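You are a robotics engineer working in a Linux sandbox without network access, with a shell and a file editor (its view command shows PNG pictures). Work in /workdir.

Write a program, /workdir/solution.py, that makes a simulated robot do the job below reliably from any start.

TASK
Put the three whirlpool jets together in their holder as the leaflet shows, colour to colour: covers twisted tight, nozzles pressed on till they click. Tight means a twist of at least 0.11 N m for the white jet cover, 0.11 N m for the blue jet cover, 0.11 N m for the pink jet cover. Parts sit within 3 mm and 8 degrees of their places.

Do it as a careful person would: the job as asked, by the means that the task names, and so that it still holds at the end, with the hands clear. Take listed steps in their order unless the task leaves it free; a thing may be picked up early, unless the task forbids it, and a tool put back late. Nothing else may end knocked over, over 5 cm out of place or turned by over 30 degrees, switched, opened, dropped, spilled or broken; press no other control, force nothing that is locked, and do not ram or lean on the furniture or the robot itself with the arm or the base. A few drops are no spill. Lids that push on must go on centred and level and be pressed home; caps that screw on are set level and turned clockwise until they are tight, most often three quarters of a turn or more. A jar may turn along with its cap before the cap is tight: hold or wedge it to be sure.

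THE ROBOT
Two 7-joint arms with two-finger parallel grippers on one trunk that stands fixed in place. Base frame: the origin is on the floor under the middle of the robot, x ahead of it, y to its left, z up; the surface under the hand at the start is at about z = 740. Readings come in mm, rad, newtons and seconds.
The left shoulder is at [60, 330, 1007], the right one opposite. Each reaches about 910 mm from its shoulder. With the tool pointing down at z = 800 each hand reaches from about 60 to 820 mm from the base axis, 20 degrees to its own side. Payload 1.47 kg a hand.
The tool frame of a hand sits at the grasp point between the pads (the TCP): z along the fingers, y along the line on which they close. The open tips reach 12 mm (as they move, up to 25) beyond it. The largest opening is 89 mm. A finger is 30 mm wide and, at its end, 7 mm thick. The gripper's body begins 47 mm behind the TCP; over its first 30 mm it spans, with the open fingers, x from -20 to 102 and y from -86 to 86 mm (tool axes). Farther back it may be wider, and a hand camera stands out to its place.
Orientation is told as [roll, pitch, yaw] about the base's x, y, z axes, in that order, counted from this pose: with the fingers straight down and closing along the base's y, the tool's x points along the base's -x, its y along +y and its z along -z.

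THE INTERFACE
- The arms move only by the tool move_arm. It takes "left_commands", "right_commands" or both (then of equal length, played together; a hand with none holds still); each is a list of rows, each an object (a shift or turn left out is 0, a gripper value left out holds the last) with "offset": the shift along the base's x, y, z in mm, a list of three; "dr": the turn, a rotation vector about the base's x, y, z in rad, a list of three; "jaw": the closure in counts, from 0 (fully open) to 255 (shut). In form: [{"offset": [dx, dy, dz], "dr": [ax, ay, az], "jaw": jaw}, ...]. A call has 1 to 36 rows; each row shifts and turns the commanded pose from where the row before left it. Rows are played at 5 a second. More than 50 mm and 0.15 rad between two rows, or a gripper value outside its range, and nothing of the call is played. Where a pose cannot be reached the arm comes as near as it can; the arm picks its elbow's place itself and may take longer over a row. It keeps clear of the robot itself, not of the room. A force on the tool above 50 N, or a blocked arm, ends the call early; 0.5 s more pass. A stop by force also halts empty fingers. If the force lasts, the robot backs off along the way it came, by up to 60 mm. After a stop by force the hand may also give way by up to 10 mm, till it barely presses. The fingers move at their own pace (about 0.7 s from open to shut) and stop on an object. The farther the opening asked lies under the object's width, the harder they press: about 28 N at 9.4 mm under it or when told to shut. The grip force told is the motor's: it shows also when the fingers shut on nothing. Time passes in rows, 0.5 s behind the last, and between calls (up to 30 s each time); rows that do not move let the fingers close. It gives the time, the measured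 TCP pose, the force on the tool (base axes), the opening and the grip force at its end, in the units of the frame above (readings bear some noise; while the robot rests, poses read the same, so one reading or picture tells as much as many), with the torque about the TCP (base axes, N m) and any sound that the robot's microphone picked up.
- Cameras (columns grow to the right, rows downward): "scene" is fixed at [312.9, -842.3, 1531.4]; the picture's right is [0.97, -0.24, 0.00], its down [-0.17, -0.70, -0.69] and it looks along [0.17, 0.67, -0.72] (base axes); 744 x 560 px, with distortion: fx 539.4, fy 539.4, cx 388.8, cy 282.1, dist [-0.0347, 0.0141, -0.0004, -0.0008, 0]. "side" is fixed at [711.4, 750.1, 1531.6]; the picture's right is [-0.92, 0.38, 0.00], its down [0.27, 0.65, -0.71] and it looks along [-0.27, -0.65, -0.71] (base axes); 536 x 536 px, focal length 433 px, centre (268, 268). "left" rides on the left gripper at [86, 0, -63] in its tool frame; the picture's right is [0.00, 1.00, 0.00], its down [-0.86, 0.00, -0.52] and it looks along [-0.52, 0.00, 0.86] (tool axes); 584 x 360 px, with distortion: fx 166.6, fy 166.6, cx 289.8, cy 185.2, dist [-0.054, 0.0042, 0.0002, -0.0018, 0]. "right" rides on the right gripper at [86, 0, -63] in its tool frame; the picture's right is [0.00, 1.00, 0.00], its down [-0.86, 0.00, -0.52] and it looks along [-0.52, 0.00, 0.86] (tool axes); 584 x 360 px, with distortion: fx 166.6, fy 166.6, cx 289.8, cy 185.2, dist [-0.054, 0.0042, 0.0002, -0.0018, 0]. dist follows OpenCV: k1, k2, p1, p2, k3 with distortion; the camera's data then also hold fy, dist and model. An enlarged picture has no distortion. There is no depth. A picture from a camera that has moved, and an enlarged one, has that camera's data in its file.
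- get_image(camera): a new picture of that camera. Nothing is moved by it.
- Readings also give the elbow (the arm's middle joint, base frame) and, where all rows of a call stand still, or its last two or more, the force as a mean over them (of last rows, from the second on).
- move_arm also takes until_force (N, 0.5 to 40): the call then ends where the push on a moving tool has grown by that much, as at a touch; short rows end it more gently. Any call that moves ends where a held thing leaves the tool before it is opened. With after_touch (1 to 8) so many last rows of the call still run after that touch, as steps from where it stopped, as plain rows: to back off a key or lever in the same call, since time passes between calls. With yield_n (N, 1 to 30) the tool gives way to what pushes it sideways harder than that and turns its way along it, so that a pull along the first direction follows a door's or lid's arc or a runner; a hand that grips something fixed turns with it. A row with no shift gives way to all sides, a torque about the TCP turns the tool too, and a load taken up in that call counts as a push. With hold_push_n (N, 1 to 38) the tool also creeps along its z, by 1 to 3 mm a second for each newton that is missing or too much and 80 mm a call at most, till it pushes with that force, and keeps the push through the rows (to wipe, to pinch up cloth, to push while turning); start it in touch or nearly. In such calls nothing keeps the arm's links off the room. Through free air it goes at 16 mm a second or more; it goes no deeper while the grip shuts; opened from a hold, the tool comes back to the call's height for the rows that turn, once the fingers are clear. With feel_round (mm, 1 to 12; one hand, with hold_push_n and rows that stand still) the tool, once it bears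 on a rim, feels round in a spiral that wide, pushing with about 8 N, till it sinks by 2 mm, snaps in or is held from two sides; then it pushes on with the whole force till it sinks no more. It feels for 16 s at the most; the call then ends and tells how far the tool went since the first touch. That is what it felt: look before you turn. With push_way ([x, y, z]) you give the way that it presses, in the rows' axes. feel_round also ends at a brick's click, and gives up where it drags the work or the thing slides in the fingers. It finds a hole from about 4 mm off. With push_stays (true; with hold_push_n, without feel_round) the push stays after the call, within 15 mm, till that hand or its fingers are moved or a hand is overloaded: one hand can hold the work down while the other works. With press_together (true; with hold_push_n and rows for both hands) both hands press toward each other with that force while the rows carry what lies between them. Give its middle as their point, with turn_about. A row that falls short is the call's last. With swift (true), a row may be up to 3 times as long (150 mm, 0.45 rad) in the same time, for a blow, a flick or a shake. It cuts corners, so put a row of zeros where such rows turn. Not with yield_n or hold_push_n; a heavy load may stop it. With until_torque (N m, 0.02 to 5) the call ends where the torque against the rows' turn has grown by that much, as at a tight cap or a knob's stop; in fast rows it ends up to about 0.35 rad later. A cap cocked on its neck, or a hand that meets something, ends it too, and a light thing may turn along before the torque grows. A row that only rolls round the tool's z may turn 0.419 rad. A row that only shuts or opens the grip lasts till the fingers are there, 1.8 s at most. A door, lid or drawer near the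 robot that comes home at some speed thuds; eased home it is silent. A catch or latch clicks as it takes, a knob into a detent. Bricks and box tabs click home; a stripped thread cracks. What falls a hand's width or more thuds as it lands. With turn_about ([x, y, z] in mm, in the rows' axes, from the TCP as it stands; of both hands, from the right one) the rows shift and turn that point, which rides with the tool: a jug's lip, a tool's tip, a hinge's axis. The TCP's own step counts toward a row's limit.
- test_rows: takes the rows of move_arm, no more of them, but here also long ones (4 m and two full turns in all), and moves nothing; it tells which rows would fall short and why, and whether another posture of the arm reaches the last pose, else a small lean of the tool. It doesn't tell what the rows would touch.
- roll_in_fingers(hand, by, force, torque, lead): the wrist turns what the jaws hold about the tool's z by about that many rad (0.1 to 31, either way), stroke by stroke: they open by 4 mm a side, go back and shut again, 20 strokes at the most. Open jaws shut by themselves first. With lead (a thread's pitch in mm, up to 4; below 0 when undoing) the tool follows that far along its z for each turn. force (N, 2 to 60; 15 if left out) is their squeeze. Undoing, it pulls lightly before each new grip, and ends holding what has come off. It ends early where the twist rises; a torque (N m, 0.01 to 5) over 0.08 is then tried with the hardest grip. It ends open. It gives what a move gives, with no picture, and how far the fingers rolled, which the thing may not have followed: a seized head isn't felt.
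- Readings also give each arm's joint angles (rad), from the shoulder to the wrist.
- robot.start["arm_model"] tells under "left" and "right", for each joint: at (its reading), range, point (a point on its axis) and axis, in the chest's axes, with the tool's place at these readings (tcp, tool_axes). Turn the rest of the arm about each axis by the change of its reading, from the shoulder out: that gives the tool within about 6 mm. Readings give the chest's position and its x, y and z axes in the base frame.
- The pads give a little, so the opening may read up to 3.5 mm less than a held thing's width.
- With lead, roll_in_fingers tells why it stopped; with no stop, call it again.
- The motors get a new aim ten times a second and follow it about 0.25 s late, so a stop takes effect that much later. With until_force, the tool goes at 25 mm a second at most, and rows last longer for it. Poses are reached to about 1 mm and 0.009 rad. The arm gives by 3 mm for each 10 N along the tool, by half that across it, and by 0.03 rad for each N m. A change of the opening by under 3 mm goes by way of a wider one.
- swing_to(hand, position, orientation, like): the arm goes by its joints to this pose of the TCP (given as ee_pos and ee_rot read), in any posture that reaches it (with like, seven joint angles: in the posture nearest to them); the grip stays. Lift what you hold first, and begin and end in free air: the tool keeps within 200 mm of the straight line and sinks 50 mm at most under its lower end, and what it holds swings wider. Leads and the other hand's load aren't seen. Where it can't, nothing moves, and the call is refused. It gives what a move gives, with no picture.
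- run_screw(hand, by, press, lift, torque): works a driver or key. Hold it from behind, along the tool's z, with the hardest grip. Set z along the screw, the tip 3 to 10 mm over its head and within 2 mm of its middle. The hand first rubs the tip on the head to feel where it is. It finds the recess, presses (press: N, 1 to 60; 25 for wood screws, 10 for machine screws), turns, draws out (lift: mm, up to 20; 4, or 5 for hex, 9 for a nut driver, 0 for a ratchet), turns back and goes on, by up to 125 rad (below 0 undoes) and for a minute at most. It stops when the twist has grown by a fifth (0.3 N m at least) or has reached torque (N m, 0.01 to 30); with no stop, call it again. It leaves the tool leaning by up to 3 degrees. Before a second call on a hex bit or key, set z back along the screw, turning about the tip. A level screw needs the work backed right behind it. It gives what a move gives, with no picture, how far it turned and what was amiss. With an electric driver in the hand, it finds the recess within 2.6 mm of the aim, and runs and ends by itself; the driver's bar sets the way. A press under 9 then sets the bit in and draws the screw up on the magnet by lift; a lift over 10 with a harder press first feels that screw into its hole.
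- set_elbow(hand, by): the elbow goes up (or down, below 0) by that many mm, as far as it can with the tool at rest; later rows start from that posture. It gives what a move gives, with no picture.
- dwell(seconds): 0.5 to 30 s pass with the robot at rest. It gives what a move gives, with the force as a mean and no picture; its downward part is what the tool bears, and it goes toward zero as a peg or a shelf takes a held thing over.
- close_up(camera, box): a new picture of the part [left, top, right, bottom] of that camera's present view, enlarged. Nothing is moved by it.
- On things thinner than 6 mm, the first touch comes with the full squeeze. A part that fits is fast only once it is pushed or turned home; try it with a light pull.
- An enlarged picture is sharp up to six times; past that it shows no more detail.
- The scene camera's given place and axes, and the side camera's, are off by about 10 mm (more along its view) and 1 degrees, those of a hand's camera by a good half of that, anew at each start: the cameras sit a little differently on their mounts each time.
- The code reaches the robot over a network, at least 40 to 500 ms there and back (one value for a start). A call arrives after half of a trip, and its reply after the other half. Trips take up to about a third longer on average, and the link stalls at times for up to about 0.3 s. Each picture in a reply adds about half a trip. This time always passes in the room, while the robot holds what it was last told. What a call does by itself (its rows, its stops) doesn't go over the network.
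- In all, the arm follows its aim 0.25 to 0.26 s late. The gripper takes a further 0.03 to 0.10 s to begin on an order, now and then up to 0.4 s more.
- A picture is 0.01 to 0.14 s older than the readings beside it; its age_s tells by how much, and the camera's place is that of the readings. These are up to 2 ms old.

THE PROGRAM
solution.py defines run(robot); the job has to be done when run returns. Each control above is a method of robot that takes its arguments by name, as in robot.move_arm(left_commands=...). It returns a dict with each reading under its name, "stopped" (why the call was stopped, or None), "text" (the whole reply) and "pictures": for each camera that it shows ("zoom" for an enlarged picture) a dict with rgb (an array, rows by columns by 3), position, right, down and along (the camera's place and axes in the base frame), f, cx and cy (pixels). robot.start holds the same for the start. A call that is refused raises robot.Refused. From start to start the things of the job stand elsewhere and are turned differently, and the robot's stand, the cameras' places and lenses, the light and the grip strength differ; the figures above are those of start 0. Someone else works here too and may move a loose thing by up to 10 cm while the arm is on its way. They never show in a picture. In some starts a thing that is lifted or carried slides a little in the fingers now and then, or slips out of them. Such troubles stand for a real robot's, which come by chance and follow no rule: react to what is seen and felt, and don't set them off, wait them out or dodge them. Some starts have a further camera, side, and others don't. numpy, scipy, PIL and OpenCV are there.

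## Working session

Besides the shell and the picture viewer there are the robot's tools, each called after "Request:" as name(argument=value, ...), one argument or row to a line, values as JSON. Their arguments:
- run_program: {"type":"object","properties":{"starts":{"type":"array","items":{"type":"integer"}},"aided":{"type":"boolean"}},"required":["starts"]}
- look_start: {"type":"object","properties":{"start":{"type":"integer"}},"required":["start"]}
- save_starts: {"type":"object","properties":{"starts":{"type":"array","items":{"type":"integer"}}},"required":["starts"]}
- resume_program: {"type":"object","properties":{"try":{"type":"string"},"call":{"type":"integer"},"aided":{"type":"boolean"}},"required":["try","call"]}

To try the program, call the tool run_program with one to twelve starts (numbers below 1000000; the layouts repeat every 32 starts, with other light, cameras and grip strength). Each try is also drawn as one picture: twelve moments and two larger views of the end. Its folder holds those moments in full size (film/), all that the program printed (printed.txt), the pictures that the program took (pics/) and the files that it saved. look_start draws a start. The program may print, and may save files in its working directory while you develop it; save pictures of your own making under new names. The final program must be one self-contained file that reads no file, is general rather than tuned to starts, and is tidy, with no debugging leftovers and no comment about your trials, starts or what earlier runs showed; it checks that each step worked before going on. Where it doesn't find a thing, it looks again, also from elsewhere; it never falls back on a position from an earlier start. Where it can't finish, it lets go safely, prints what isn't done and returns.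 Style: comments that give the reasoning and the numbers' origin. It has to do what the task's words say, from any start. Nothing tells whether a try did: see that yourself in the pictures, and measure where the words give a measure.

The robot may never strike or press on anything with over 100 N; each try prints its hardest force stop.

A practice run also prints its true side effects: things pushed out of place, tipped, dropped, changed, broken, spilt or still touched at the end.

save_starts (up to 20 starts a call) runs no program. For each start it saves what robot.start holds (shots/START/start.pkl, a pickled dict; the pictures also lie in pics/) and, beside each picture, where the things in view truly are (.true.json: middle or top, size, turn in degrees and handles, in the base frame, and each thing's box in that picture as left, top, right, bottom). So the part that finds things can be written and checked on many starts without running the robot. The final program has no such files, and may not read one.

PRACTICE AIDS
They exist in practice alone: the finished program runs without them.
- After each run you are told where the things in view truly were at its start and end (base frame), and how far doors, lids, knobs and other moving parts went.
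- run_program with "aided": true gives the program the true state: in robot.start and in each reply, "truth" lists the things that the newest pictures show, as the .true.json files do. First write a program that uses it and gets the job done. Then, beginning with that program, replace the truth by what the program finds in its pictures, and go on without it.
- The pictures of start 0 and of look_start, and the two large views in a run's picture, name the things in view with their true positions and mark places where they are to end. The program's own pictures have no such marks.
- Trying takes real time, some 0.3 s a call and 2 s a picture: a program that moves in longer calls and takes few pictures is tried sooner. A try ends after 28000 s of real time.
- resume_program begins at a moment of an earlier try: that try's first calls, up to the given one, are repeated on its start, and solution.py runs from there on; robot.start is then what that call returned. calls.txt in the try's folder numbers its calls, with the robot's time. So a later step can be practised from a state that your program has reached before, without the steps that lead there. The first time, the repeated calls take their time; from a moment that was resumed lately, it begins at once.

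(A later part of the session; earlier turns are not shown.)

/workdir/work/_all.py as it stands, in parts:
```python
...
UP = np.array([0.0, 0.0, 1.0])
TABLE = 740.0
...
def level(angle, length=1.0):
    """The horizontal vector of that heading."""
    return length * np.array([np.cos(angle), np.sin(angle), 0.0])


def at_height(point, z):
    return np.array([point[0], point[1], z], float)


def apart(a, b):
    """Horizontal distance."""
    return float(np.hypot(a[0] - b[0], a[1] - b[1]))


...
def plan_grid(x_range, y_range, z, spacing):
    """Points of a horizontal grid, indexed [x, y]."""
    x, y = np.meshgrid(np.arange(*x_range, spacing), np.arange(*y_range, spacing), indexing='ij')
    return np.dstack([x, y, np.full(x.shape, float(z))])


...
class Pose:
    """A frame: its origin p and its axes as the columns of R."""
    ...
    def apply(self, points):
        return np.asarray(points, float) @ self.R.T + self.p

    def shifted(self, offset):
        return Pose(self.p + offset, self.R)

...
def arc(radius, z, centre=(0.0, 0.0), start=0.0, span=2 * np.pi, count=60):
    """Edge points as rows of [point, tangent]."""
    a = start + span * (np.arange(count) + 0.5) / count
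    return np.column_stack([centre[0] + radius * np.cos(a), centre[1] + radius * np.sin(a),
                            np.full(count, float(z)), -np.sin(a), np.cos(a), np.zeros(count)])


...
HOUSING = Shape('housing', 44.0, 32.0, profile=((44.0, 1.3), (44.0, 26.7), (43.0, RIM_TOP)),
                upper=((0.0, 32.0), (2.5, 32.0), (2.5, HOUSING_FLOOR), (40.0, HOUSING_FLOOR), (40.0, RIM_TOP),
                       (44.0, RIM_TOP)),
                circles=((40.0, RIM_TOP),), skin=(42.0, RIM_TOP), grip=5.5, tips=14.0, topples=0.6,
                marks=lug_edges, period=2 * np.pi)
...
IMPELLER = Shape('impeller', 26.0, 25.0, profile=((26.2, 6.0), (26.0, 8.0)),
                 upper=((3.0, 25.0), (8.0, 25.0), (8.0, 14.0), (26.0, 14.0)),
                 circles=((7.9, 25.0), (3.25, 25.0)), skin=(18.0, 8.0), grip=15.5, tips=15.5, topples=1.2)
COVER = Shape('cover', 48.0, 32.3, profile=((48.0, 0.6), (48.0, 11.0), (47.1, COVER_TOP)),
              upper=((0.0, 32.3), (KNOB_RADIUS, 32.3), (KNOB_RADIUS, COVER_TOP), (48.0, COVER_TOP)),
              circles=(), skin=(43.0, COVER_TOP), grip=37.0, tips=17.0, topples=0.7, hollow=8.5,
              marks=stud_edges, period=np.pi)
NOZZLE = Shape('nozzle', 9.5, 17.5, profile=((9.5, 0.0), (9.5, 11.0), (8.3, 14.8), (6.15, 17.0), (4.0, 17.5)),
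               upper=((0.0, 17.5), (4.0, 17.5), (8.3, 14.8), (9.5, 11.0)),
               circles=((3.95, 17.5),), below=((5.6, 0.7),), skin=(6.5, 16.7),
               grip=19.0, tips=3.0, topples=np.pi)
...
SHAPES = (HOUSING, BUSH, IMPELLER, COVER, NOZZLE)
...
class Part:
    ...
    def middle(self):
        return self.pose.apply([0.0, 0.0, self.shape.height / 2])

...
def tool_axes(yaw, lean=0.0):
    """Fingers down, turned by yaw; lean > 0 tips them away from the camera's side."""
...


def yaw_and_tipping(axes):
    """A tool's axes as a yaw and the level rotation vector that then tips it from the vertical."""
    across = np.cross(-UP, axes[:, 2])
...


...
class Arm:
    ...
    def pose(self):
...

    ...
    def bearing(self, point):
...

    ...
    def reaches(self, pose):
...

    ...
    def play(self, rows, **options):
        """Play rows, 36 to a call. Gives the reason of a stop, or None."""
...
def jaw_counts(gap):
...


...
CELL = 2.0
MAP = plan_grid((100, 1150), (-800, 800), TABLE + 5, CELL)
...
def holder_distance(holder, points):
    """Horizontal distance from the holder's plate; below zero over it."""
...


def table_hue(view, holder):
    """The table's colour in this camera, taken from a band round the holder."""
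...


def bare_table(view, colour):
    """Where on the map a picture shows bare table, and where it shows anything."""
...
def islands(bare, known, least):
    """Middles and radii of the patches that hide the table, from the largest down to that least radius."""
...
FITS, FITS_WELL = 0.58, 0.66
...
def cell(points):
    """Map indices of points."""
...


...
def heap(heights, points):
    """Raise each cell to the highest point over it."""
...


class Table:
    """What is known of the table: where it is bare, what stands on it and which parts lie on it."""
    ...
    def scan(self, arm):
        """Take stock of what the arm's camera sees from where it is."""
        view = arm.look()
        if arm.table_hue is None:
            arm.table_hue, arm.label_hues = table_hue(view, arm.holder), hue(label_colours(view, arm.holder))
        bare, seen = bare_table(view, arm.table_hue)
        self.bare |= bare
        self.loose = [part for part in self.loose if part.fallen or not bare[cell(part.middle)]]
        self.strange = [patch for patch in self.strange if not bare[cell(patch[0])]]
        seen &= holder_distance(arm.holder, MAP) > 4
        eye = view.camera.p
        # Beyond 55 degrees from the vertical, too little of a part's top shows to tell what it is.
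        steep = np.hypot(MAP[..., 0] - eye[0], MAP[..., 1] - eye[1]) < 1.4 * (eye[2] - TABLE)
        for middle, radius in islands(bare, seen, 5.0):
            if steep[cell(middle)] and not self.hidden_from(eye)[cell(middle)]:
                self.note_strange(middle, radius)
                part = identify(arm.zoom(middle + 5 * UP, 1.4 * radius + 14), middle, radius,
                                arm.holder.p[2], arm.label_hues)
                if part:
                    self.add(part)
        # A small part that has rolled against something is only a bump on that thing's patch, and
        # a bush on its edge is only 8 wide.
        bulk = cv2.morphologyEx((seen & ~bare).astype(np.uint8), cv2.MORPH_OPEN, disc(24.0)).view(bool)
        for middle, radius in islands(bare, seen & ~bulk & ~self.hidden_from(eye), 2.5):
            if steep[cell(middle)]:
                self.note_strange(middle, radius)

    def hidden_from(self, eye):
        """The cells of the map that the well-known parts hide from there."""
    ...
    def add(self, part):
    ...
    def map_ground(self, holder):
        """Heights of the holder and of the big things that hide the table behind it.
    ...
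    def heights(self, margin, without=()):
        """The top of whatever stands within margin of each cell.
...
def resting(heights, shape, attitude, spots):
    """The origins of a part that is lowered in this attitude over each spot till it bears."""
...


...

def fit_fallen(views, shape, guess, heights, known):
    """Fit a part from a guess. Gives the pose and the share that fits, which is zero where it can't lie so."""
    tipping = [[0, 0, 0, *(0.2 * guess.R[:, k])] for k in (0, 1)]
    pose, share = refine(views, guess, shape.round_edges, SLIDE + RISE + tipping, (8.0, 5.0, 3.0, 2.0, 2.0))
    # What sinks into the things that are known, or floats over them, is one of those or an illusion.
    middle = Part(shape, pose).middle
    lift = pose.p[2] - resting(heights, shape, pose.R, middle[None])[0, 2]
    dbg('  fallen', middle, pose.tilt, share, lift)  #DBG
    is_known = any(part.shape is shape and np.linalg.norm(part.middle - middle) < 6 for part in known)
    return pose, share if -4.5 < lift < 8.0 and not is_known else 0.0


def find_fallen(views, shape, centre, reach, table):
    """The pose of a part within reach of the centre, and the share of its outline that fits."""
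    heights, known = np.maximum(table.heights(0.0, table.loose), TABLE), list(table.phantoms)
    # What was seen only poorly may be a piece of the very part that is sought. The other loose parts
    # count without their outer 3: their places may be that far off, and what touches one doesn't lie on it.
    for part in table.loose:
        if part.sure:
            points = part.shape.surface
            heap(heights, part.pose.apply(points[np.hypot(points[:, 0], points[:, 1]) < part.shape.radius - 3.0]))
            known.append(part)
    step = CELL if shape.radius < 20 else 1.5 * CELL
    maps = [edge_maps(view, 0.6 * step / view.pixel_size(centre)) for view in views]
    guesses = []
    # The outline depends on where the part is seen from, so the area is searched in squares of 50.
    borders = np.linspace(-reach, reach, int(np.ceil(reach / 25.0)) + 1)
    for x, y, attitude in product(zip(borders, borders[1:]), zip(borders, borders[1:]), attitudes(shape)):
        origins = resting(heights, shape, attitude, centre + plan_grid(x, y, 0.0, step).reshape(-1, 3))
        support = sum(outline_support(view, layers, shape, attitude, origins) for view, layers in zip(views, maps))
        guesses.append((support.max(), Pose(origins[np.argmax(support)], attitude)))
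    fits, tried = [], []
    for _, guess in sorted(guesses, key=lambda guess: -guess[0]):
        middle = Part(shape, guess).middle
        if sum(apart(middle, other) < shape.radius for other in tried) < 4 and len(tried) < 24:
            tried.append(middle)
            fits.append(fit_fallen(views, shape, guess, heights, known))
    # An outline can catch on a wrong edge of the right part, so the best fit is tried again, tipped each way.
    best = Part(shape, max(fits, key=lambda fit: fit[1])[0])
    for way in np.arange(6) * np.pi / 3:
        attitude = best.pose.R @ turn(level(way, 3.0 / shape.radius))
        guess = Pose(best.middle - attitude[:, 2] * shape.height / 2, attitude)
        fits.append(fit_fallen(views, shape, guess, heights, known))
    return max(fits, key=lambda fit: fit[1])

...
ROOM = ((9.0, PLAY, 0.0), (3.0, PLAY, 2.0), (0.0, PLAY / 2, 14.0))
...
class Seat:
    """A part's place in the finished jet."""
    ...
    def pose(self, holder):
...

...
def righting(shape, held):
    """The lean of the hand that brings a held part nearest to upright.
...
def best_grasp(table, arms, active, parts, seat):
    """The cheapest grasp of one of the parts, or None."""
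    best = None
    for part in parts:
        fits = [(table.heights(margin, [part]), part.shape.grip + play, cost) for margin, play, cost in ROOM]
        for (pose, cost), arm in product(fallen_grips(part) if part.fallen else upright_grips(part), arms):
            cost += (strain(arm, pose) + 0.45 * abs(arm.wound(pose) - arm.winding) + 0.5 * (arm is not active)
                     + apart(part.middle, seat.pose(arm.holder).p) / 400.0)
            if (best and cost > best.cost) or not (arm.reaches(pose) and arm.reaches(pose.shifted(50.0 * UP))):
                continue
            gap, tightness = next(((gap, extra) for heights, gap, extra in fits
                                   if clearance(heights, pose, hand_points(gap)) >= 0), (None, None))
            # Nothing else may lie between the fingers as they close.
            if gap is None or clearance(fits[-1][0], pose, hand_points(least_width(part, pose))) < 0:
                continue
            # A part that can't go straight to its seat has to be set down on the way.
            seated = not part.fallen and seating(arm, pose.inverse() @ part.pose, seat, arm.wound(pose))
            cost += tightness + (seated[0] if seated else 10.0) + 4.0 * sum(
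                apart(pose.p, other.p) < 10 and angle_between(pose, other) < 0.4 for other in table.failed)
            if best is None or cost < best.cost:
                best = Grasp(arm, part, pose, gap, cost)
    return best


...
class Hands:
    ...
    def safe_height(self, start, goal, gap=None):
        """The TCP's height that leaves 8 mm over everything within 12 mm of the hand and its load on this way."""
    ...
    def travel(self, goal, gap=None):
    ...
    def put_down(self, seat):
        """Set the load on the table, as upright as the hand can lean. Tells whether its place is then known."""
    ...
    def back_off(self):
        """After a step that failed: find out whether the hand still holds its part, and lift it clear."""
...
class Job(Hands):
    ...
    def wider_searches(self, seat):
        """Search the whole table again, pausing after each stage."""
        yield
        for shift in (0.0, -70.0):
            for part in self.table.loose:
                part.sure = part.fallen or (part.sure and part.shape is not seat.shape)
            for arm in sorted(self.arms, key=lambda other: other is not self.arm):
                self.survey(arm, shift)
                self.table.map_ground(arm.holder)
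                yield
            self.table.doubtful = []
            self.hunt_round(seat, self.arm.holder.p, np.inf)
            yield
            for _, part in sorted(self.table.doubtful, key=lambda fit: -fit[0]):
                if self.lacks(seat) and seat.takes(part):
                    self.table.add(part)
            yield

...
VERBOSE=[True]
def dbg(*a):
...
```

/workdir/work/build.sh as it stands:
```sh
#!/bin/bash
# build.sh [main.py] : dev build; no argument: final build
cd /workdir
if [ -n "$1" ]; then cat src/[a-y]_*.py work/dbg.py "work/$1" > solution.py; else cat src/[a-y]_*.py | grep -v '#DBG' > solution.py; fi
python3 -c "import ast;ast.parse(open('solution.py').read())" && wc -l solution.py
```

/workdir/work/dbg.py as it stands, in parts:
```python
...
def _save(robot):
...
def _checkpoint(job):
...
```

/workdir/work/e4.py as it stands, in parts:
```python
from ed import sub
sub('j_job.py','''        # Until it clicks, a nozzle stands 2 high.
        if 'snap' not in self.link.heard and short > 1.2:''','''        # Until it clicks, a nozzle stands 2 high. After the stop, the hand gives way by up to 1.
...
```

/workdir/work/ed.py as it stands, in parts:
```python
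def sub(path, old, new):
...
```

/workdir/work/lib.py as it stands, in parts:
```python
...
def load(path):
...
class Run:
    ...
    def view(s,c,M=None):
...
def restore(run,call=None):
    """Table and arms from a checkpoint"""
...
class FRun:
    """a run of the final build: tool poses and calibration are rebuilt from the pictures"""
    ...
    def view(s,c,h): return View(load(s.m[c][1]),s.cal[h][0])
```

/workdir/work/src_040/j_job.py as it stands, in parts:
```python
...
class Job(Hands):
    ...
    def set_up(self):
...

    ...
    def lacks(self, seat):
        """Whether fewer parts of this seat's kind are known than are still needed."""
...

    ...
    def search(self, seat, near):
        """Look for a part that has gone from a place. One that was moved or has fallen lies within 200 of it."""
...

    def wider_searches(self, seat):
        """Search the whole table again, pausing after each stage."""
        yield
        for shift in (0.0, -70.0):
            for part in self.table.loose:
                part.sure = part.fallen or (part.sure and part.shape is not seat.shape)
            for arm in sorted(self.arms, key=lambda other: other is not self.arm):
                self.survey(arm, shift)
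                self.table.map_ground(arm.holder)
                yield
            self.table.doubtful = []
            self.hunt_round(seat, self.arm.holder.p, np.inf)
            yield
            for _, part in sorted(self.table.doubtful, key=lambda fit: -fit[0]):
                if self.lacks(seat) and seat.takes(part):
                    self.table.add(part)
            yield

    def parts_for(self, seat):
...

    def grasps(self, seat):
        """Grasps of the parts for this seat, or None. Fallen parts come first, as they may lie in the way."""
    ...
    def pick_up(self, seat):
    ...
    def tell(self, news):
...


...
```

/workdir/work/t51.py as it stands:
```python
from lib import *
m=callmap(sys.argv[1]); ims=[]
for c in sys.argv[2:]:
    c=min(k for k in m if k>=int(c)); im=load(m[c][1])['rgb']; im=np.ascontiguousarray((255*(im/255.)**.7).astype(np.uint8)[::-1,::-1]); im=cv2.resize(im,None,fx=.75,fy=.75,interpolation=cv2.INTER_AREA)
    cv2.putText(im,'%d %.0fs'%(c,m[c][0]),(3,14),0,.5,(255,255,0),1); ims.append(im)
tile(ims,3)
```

View /workdir/work/a.png

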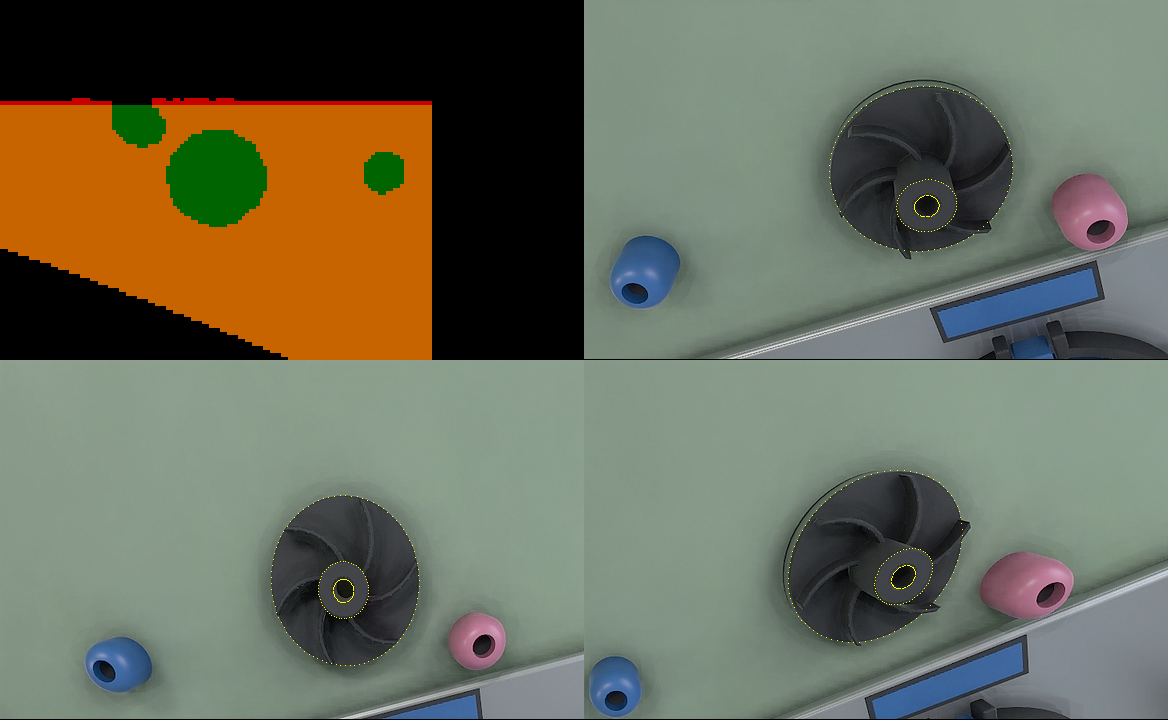

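```bash
cd /workdir/work; python3 - <<'EOF'
import json,glob
for f in glob.glob('/workdir/shots/6/pics/*.true.json'):
    t=json.load(open(f))['things']; print(f[-22:],[(x.get('centre') or x.get('middle')) for x in t if x['name']=='pink nozzle'])
EOF
awk '$2>555 && $2<1135 && $4!="dwell" && $4!="move_arm"' ../runs/041_start26/calls.txt | awk '{printf "%s:%s:%s ",$1,int($2),substr($4,1,1)}'; grep -c . ../runs/041_start26/calls.txt
```

```text
ics/000_side.true.json []
cs/000_scene.true.json []
cs/000_right.true.json []
ics/000_left.true.json []
391:566:g 393:567:c 396:570:c 399:573:c 402:575:c 405:581:c 408:584:c 411:586:c 414:591:c 417:594:c 420:596:c 423:608:c 426:611:c 429:613:c 432:629:c 435:632:c 438:635:c 441:640:c 444:643:c 447:646:c 451:668:c 466:699:c 476:712:c 478:714:c 485:726:c 487:728:g 489:729:c 491:732:g 493:733:c 495:736:g 497:738:g 499:740:g 501:742:c 503:745:g 505:746:c 508:753:g 510:755:g 512:758:g 514:759:c 516:761:g 518:764:g 520:766:g 522:768:c 525:772:c 528:774:c 531:777:c 535:799:c 538:802:c 541:805:c 544:821:c 547:824:c 550:827:c 553:843:c 556:846:c 559:849:c 562:853:c 565:856:c 568:859:c 571:863:c 574:865:c 577:868:c 580:875:c 583:878:c 586:880:c 589:891:c 592:894:c 595:897:c 598:901:c 601:904:c 604:907:c 608:922:c 611:925:c 614:928:c 618:937:c 621:940:c 624:943:c 627:949:c 630:952:c 633:954:c 636:958:c 639:961:c 642:963:c 645:970:c 648:972:c 651:975:c 655:990:c 658:992:c 661:995:c 664:999:c 667:1001:c 670:1004:c 673:1010:c 676:1013:c 679:1016:c 683:1023:c 686:1026:c 689:1029:c 692:1036:c 695:1039:c 698:1041:c 702:1053:s 705:1056:c 707:1058:s 710:1061:s 713:1063:c 715:1065:s 718:1068:c 721:1074:c 725:1082:s 729:1087:c 732:1092:c 745:1123:g 748:1126:c 751:1129:c 754:1131:c 1041
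```

```bash
cd /workdir/work; python3 t51.py 041_start26 391 393 396 399 402 405 408 411 414; cp a.png b.png; python3 - <<'EOF'
from lib import *
import _all
_all.VERBOSE[0]=False
R=FRun('041_start166'); holder=R.cal['left'][1]
for c in [c for c in sorted(R.m) if R.m[c][1].endswith('left')][:2]:
    v=R.view(c,'left'); bare,seen=bare_table(v,table_hue(v,holder)); seen&=holder_distance(holder,MAP)>4
    print(c,[(m[:2].tolist(),round(r)) for m,r in islands(bare,seen,5.) if apart(m,[428,35])<60])
EOF
```

```text
30 [([434.0, 30.0], 13)]
50 [([436.0, 30.0], 13)]
```

View /workdir/work/b.png

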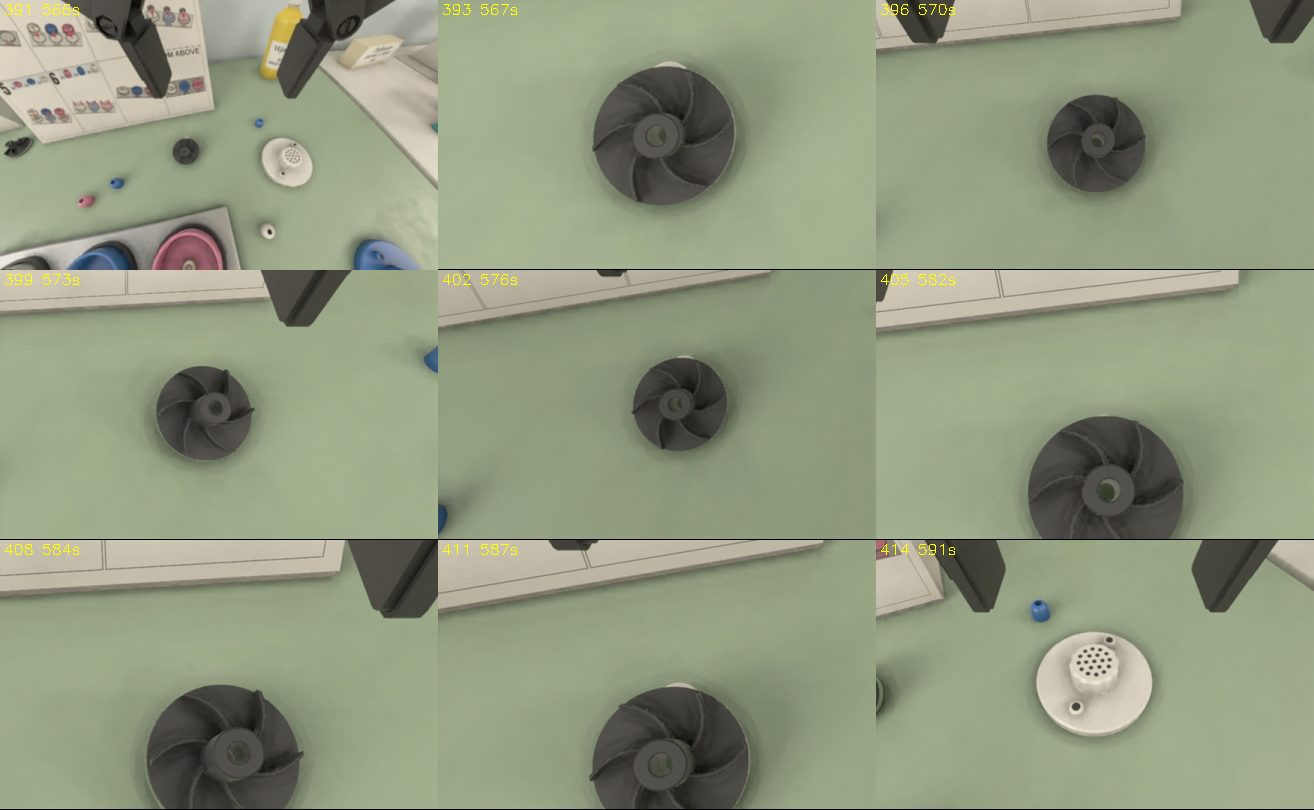

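```bash
cd /workdir/work; cat > t62.py <<'EOF'
from lib import *
import _all
_all.VERBOSE[0]=False
for run,h,cs,noz,at,wide in (('041_start166','left',(361,364,367),(432,30),(428,35),338),('041_start26','right',(396,399,402),(722,-178),(720,-188),391)):
    R=FRun(run); holder=R.cal[h][1]; views=[R.view(c,h) for c in cs]
    T=Table(); T.bare[:]=True; T.map_ground(holder); T.add(Part(NOZZLE,Pose(np.array([*noz,holder.p[2]])),0))
    t=time.time(); pose,share=find_fallen(views,IMPELLER,np.array([*at,755.]),42,T); p=Part(IMPELLER,pose,fallen=True)
    print(run,p.middle.round(1),round(pose.tilt,2),round(share,2),round(time.time()-t,1))
    if share>FITS_WELL:
        _,link=restore('040_start54'); T.add(p)
        for a in link.arms: a.holder=holder
        g=best_grasp(T,link.arms,link.arms[0],[p],Seat(IMPELLER,1)); print(g and (g.arm.name,g.pose.p.round(),yaw_and_tipping(g.pose.R),g.cost))
EOF
echo before; python3 t62.py
cat > e5.py <<'EOF'
from ed import sub
sub('g_parts_fallen.py','def fit_fallen(views, shape, guess, heights, known):','def fit_fallen(views, shape, guess, grounds, known):')
sub('g_parts_fallen.py','''    lift = pose.p[2] - resting(heights, shape, pose.R, middle[None])[0, 2]
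''','''    lifts = [pose.p[2] - resting(heights, shape, pose.R, middle[None])[0, 2] for heights in grounds]
''')
sub('g_parts_fallen.py','share if -4.5 < lift < 8.0 and not','share if max(lifts) > -4.5 and min(lifts) < 8.0 and not')
s=open('../src/g_parts_fallen.py').read()
a=s.index('def find_fallen'); b=s.index('    step = CELL if')
s=s[:a]+'''def grounds_for(shape, table, parts):
    """The heights that a fallen part can rest on: without and with the narrower parts, which it may have pushed aside.

    Parts count without their outer 3: their places may be that far off, and what touches one doesn't lie on it.
    """
    firm = np.maximum(table.heights(0.0, table.loose), TABLE)
    light = firm.copy()
    for part in parts:
        points = part.shape.surface
        heap(light if part.shape.radius < shape.radius else firm,
             part.pose.apply(points[np.hypot(points[:, 0], points[:, 1]) < part.shape.radius - 3.0]))
    return firm, np.maximum(firm, light)


def find_fallen(views, shape, centre, reach, table):
    """The pose of a part within reach of the centre, and the share of its outline that fits."""
    # What was seen only poorly may be a piece of the very part that is sought.
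    sure = [part for part in table.loose if part.sure]
    grounds, known = grounds_for(shape, table, sure), sure + table.phantoms
'''+s[b:]
s=s.replace('''        origins = resting(heights, shape, attitude, centre + plan_grid(x, y, 0.0, step).reshape(-1, 3))
''','''        spots = centre + plan_grid(x, y, 0.0, step).reshape(-1, 3)
        origins = np.unique(np.vstack([resting(heights, shape, attitude, spots) for heights in grounds]), axis=0)
''').replace('guess, heights, known))','guess, grounds, known))').replace('share, lift)','share, np.array(lifts))')
open('../src/g_parts_fallen.py','w').write(s)
sub('g_parts.py','''            if steep[cell(middle)] and not self.hidden_from(eye)[cell(middle)]:
''','''            # A known part accounts for a patch only if it about fills it.
            rim = cell(arc(max(radius - 7.0, 0.0), 0.0, middle))
            if steep[cell(middle)] and self.hidden_from(eye)[rim].mean() < 0.6:
''')
sub('h_plan.py','''        fits = [(table.heights(margin, [part]), part.shape.grip + play, cost) for margin, play, cost in ROOM]
''','''        # What stood where a wider part is now lies under it, or has been pushed aside.
        without = [part] + [other for other in table.loose if not other.fallen
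                            and max(other.shape.radius, apart(other.middle, part.middle)) < part.shape.radius]
        fits = [(table.heights(margin, without), part.shape.grip + play, cost) for margin, play, cost in ROOM]
''')
sub('j_job.py','''                part.sure = part.fallen or (part.sure and part.shape is not seat.shape)
''','''                # Any standing part may have been moved, so all are looked at anew.
                part.sure = part.fallen
''')
EOF
python3 e5.py; grep -n "DBG" ../src/g_parts_fallen.py; echo after; python3 t62.py; cat m16.py
```

```text
before
041_start166 [462.4  61.1 766.8] 1.0 0.53 2.9
041_start26 [ 741.6 -178.2  761.4] 0.73 0.44 2.6
56:    dbg('  fallen', middle, pose.tilt, share, np.array(lifts))  #DBG
after
041_start166 [428.6  34.6 752.7] 0.0 0.87 3.6
('left', array([429.,  35., 781.]), (0.18282575915021826, array([-0.0001635 ,  0.00088432,  0.        ])), np.float64(10.373435902224482))
041_start26 [ 717.3 -188.5  760.2] 0.43 0.7 3.4
('right', array([ 705., -188.,  786.]), (-3.1604961397472833, array([-0.00813304, -0.43018872,  0.        ])), np.float64(11.608751610681194))
# drops small parts beside/on other loose parts, then finds and rights them
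def run(robot):
    job=Job(robot); st=robot.start
    rng=np.random.default_rng(int(abs(st['left_ee_pos'][0]*10)+abs(st['right_ee_pos'][1]*10))+_SEED)
    try:
        job.set_up(); allseats=list(job.seats); lost=set()
        for n in range(_N):
            kinds=[s for s in allseats if s.shape is (BUSH if n%2==0 else NOZZLE) and s.kind not in lost]
            if not kinds: continue
            seat=kinds[rng.integers(len(kinds))]
            dbg('=====',seat.shape.name,seat.ring,len(_LOG)); _checkpoint(job)
            try:
                job.pick_up(seat); arm=job.arm
                for _ in range(2000):
                    other=job.table.loose[rng.integers(len(job.table.loose))]; a=rng.uniform(0,7)
                    spot=at_height(other.middle-level(a,other.shape.radius+rng.uniform(25,70)),TABLE)
                    R=tool_axes(arm.bearing(spot)+arm.side*np.clip(arm.winding,.8,5.4),rng.choice([-.3,.3,-.6]))
                    A=Pose(at_height(spot-level(a,60),TABLE),R); B=Pose(at_height(spot+level(a,40),TABLE),R)
                    if spot[0]>380 and holder_distance(arm.holder,spot)>15 and arm.reaches(A.shifted(70*UP)) and arm.reaches(B.shifted(70*UP)): break
                z=max(job.safe_height(A,B),TABLE+rng.uniform(45,70))
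                job.travel(Pose(at_height(A.p,z),R))
                rows=[{'offset':level(a,25).tolist()} for _ in range(4)]; rows[1]['jaw']=jaw_counts(arm.gap+14)
                arm.play(rows); arm.aim=arm.pose; t0=job.link.reply['clock']
                dbg('DROP',seat.shape.name,spot,other.shape.name,other.middle)
            except Trouble as t: job.tell(t); t0=job.link.reply['clock']
            mishap=job.arm.pose.p; ok=False
            try:
                for k in range(10):
                    try:
                        if mishap is not None:
                            job.back_off(); place,mishap=mishap,None
                            if not job.arm.load: job.search(seat,place)
                        if not job.arm.load:
                            if job.lacks(seat): break
                            if not any(p.fallen for p in job.parts_for(seat)): ok=True; break
                            job.pick_up(seat)
                        if not job.put_down(seat): job.search(seat,job.arm.pose.p)
                    except Trouble as t:
                        job.tell(t); mishap=job.arm.pose.p
            except GiveUp as g: job.tell(g)
            print(n,seat.shape.name,'toward',other.shape.name,spot[:2].round(),'OK' if ok else 'LOST',k,round(job.link.reply['clock']-t0)); dbg('RESULT',ok,k)
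            if not ok: lost.add(seat.kind)
    finally:
        job.finish(); _save(robot)
_SEED=0; _N=10
```

```bash
cd /workdir/work; cat > e6.py <<'EOF'
from ed import sub
sub('j_job.py','''        for shift in (0.0, -70.0):
            for part in self.table.loose:
                # Any standing part may have been moved, so all are looked at anew.
                part.sure = part.fallen
''','''        # The standing parts of this shape are looked at anew; the second time, all are.
        for shift, doubted in ((0.0, [seat.shape]), (-70.0, SHAPES)):
            for part in self.table.loose:
                part.sure = part.fallen or (part.sure and part.shape not in doubted)
''')
EOF
python3 e6.py
cat > m21.py <<'EOF'
# drops wide parts on other loose parts, then finds and rights them
def run(robot):
    job=Job(robot); st=robot.start
    rng=np.random.default_rng(int(abs(st['left_ee_pos'][0]*10)+abs(st['right_ee_pos'][1]*10)))
    try:
        job.set_up(); allseats=list(job.seats); lost=set()
        for n,shape in enumerate((IMPELLER,COVER,HOUSING,IMPELLER,[COVER,HOUSING][rng.integers(2)])):
            kinds=[s for s in allseats if s.shape is shape and s.kind not in lost]
            if not kinds: continue
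            seat=kinds[rng.integers(len(kinds))]; other=None
            dbg('=====',seat.shape.name,seat.ring,len(_LOG)); _checkpoint(job)
            try:
                job.pick_up(seat); arm=job.arm
                later=[p for p in job.table.loose if SHAPES.index(p.shape)>=SHAPES.index(shape) and (n>2 or p.shape.radius<shape.radius)]
                for _ in range(2000):
                    other=later[rng.integers(len(later))]; a=rng.uniform(0,7)
                    spot=at_height(other.middle-level(a,(other.shape.radius+shape.radius)*rng.uniform(.2,.9)),TABLE)
                    R=tool_axes(arm.bearing(spot)+arm.side*np.clip(arm.winding,.8,5.4),righting(shape,arm.load.pose)[0]*rng.uniform(.3,1))
                    A=Pose(spot-at_height(R@arm.load.pose.p,0)-level(a,12),R); B=A.shifted(level(a,36))
                    if arm.reaches(A.shifted(70*UP)) and arm.reaches(B.shifted(70*UP)): break
                job.travel(Pose(at_height(A.p,job.safe_height(A,B)+rng.uniform(0,12)),R))
                rows=[{'offset':level(a,18).tolist()} for _ in range(2)]; rows[1]['jaw']=jaw_counts(arm.gap+14)
                arm.play(rows); arm.aim=arm.pose
                dbg('DROP',seat.shape.name,spot,other.shape.name,other.middle)
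            except Trouble as t: job.tell(t)
            t0=job.link.reply['clock']; mishap=job.arm.pose.p; ok=False
            try:
                for k in range(8):
                    try:
                        if mishap is not None:
                            job.back_off(); place,mishap=mishap,None
                            if not job.arm.load: job.search(seat,place)
                        if not job.arm.load:
                            if job.lacks(seat): break
                            if not any(p.fallen for p in job.parts_for(seat)): ok=True; break
                            if not any(g and g.part.fallen for g in job.grasps(seat)): print('no grasp'); break
                            job.pick_up(seat)
                        if not job.put_down(seat): job.search(seat,job.arm.pose.p)
                    except Trouble as t:
                        job.tell(t); mishap=job.arm.pose.p
            except GiveUp as g: job.tell(g)
            print(n,seat.shape.name,'on',other and other.shape.name,spot[:2].round(),'OK' if ok else 'LOST',k,round(job.link.reply['clock']-t0),'call',len(_LOG)); dbg('RESULT',ok,k)
            if not ok: lost.add(seat.kind)
            if len(_LOG)>380: break
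    finally:
        _save(robot)
EOF
cd ..; bash work/build.sh m21.py
```

```text
2384 solution.py
```

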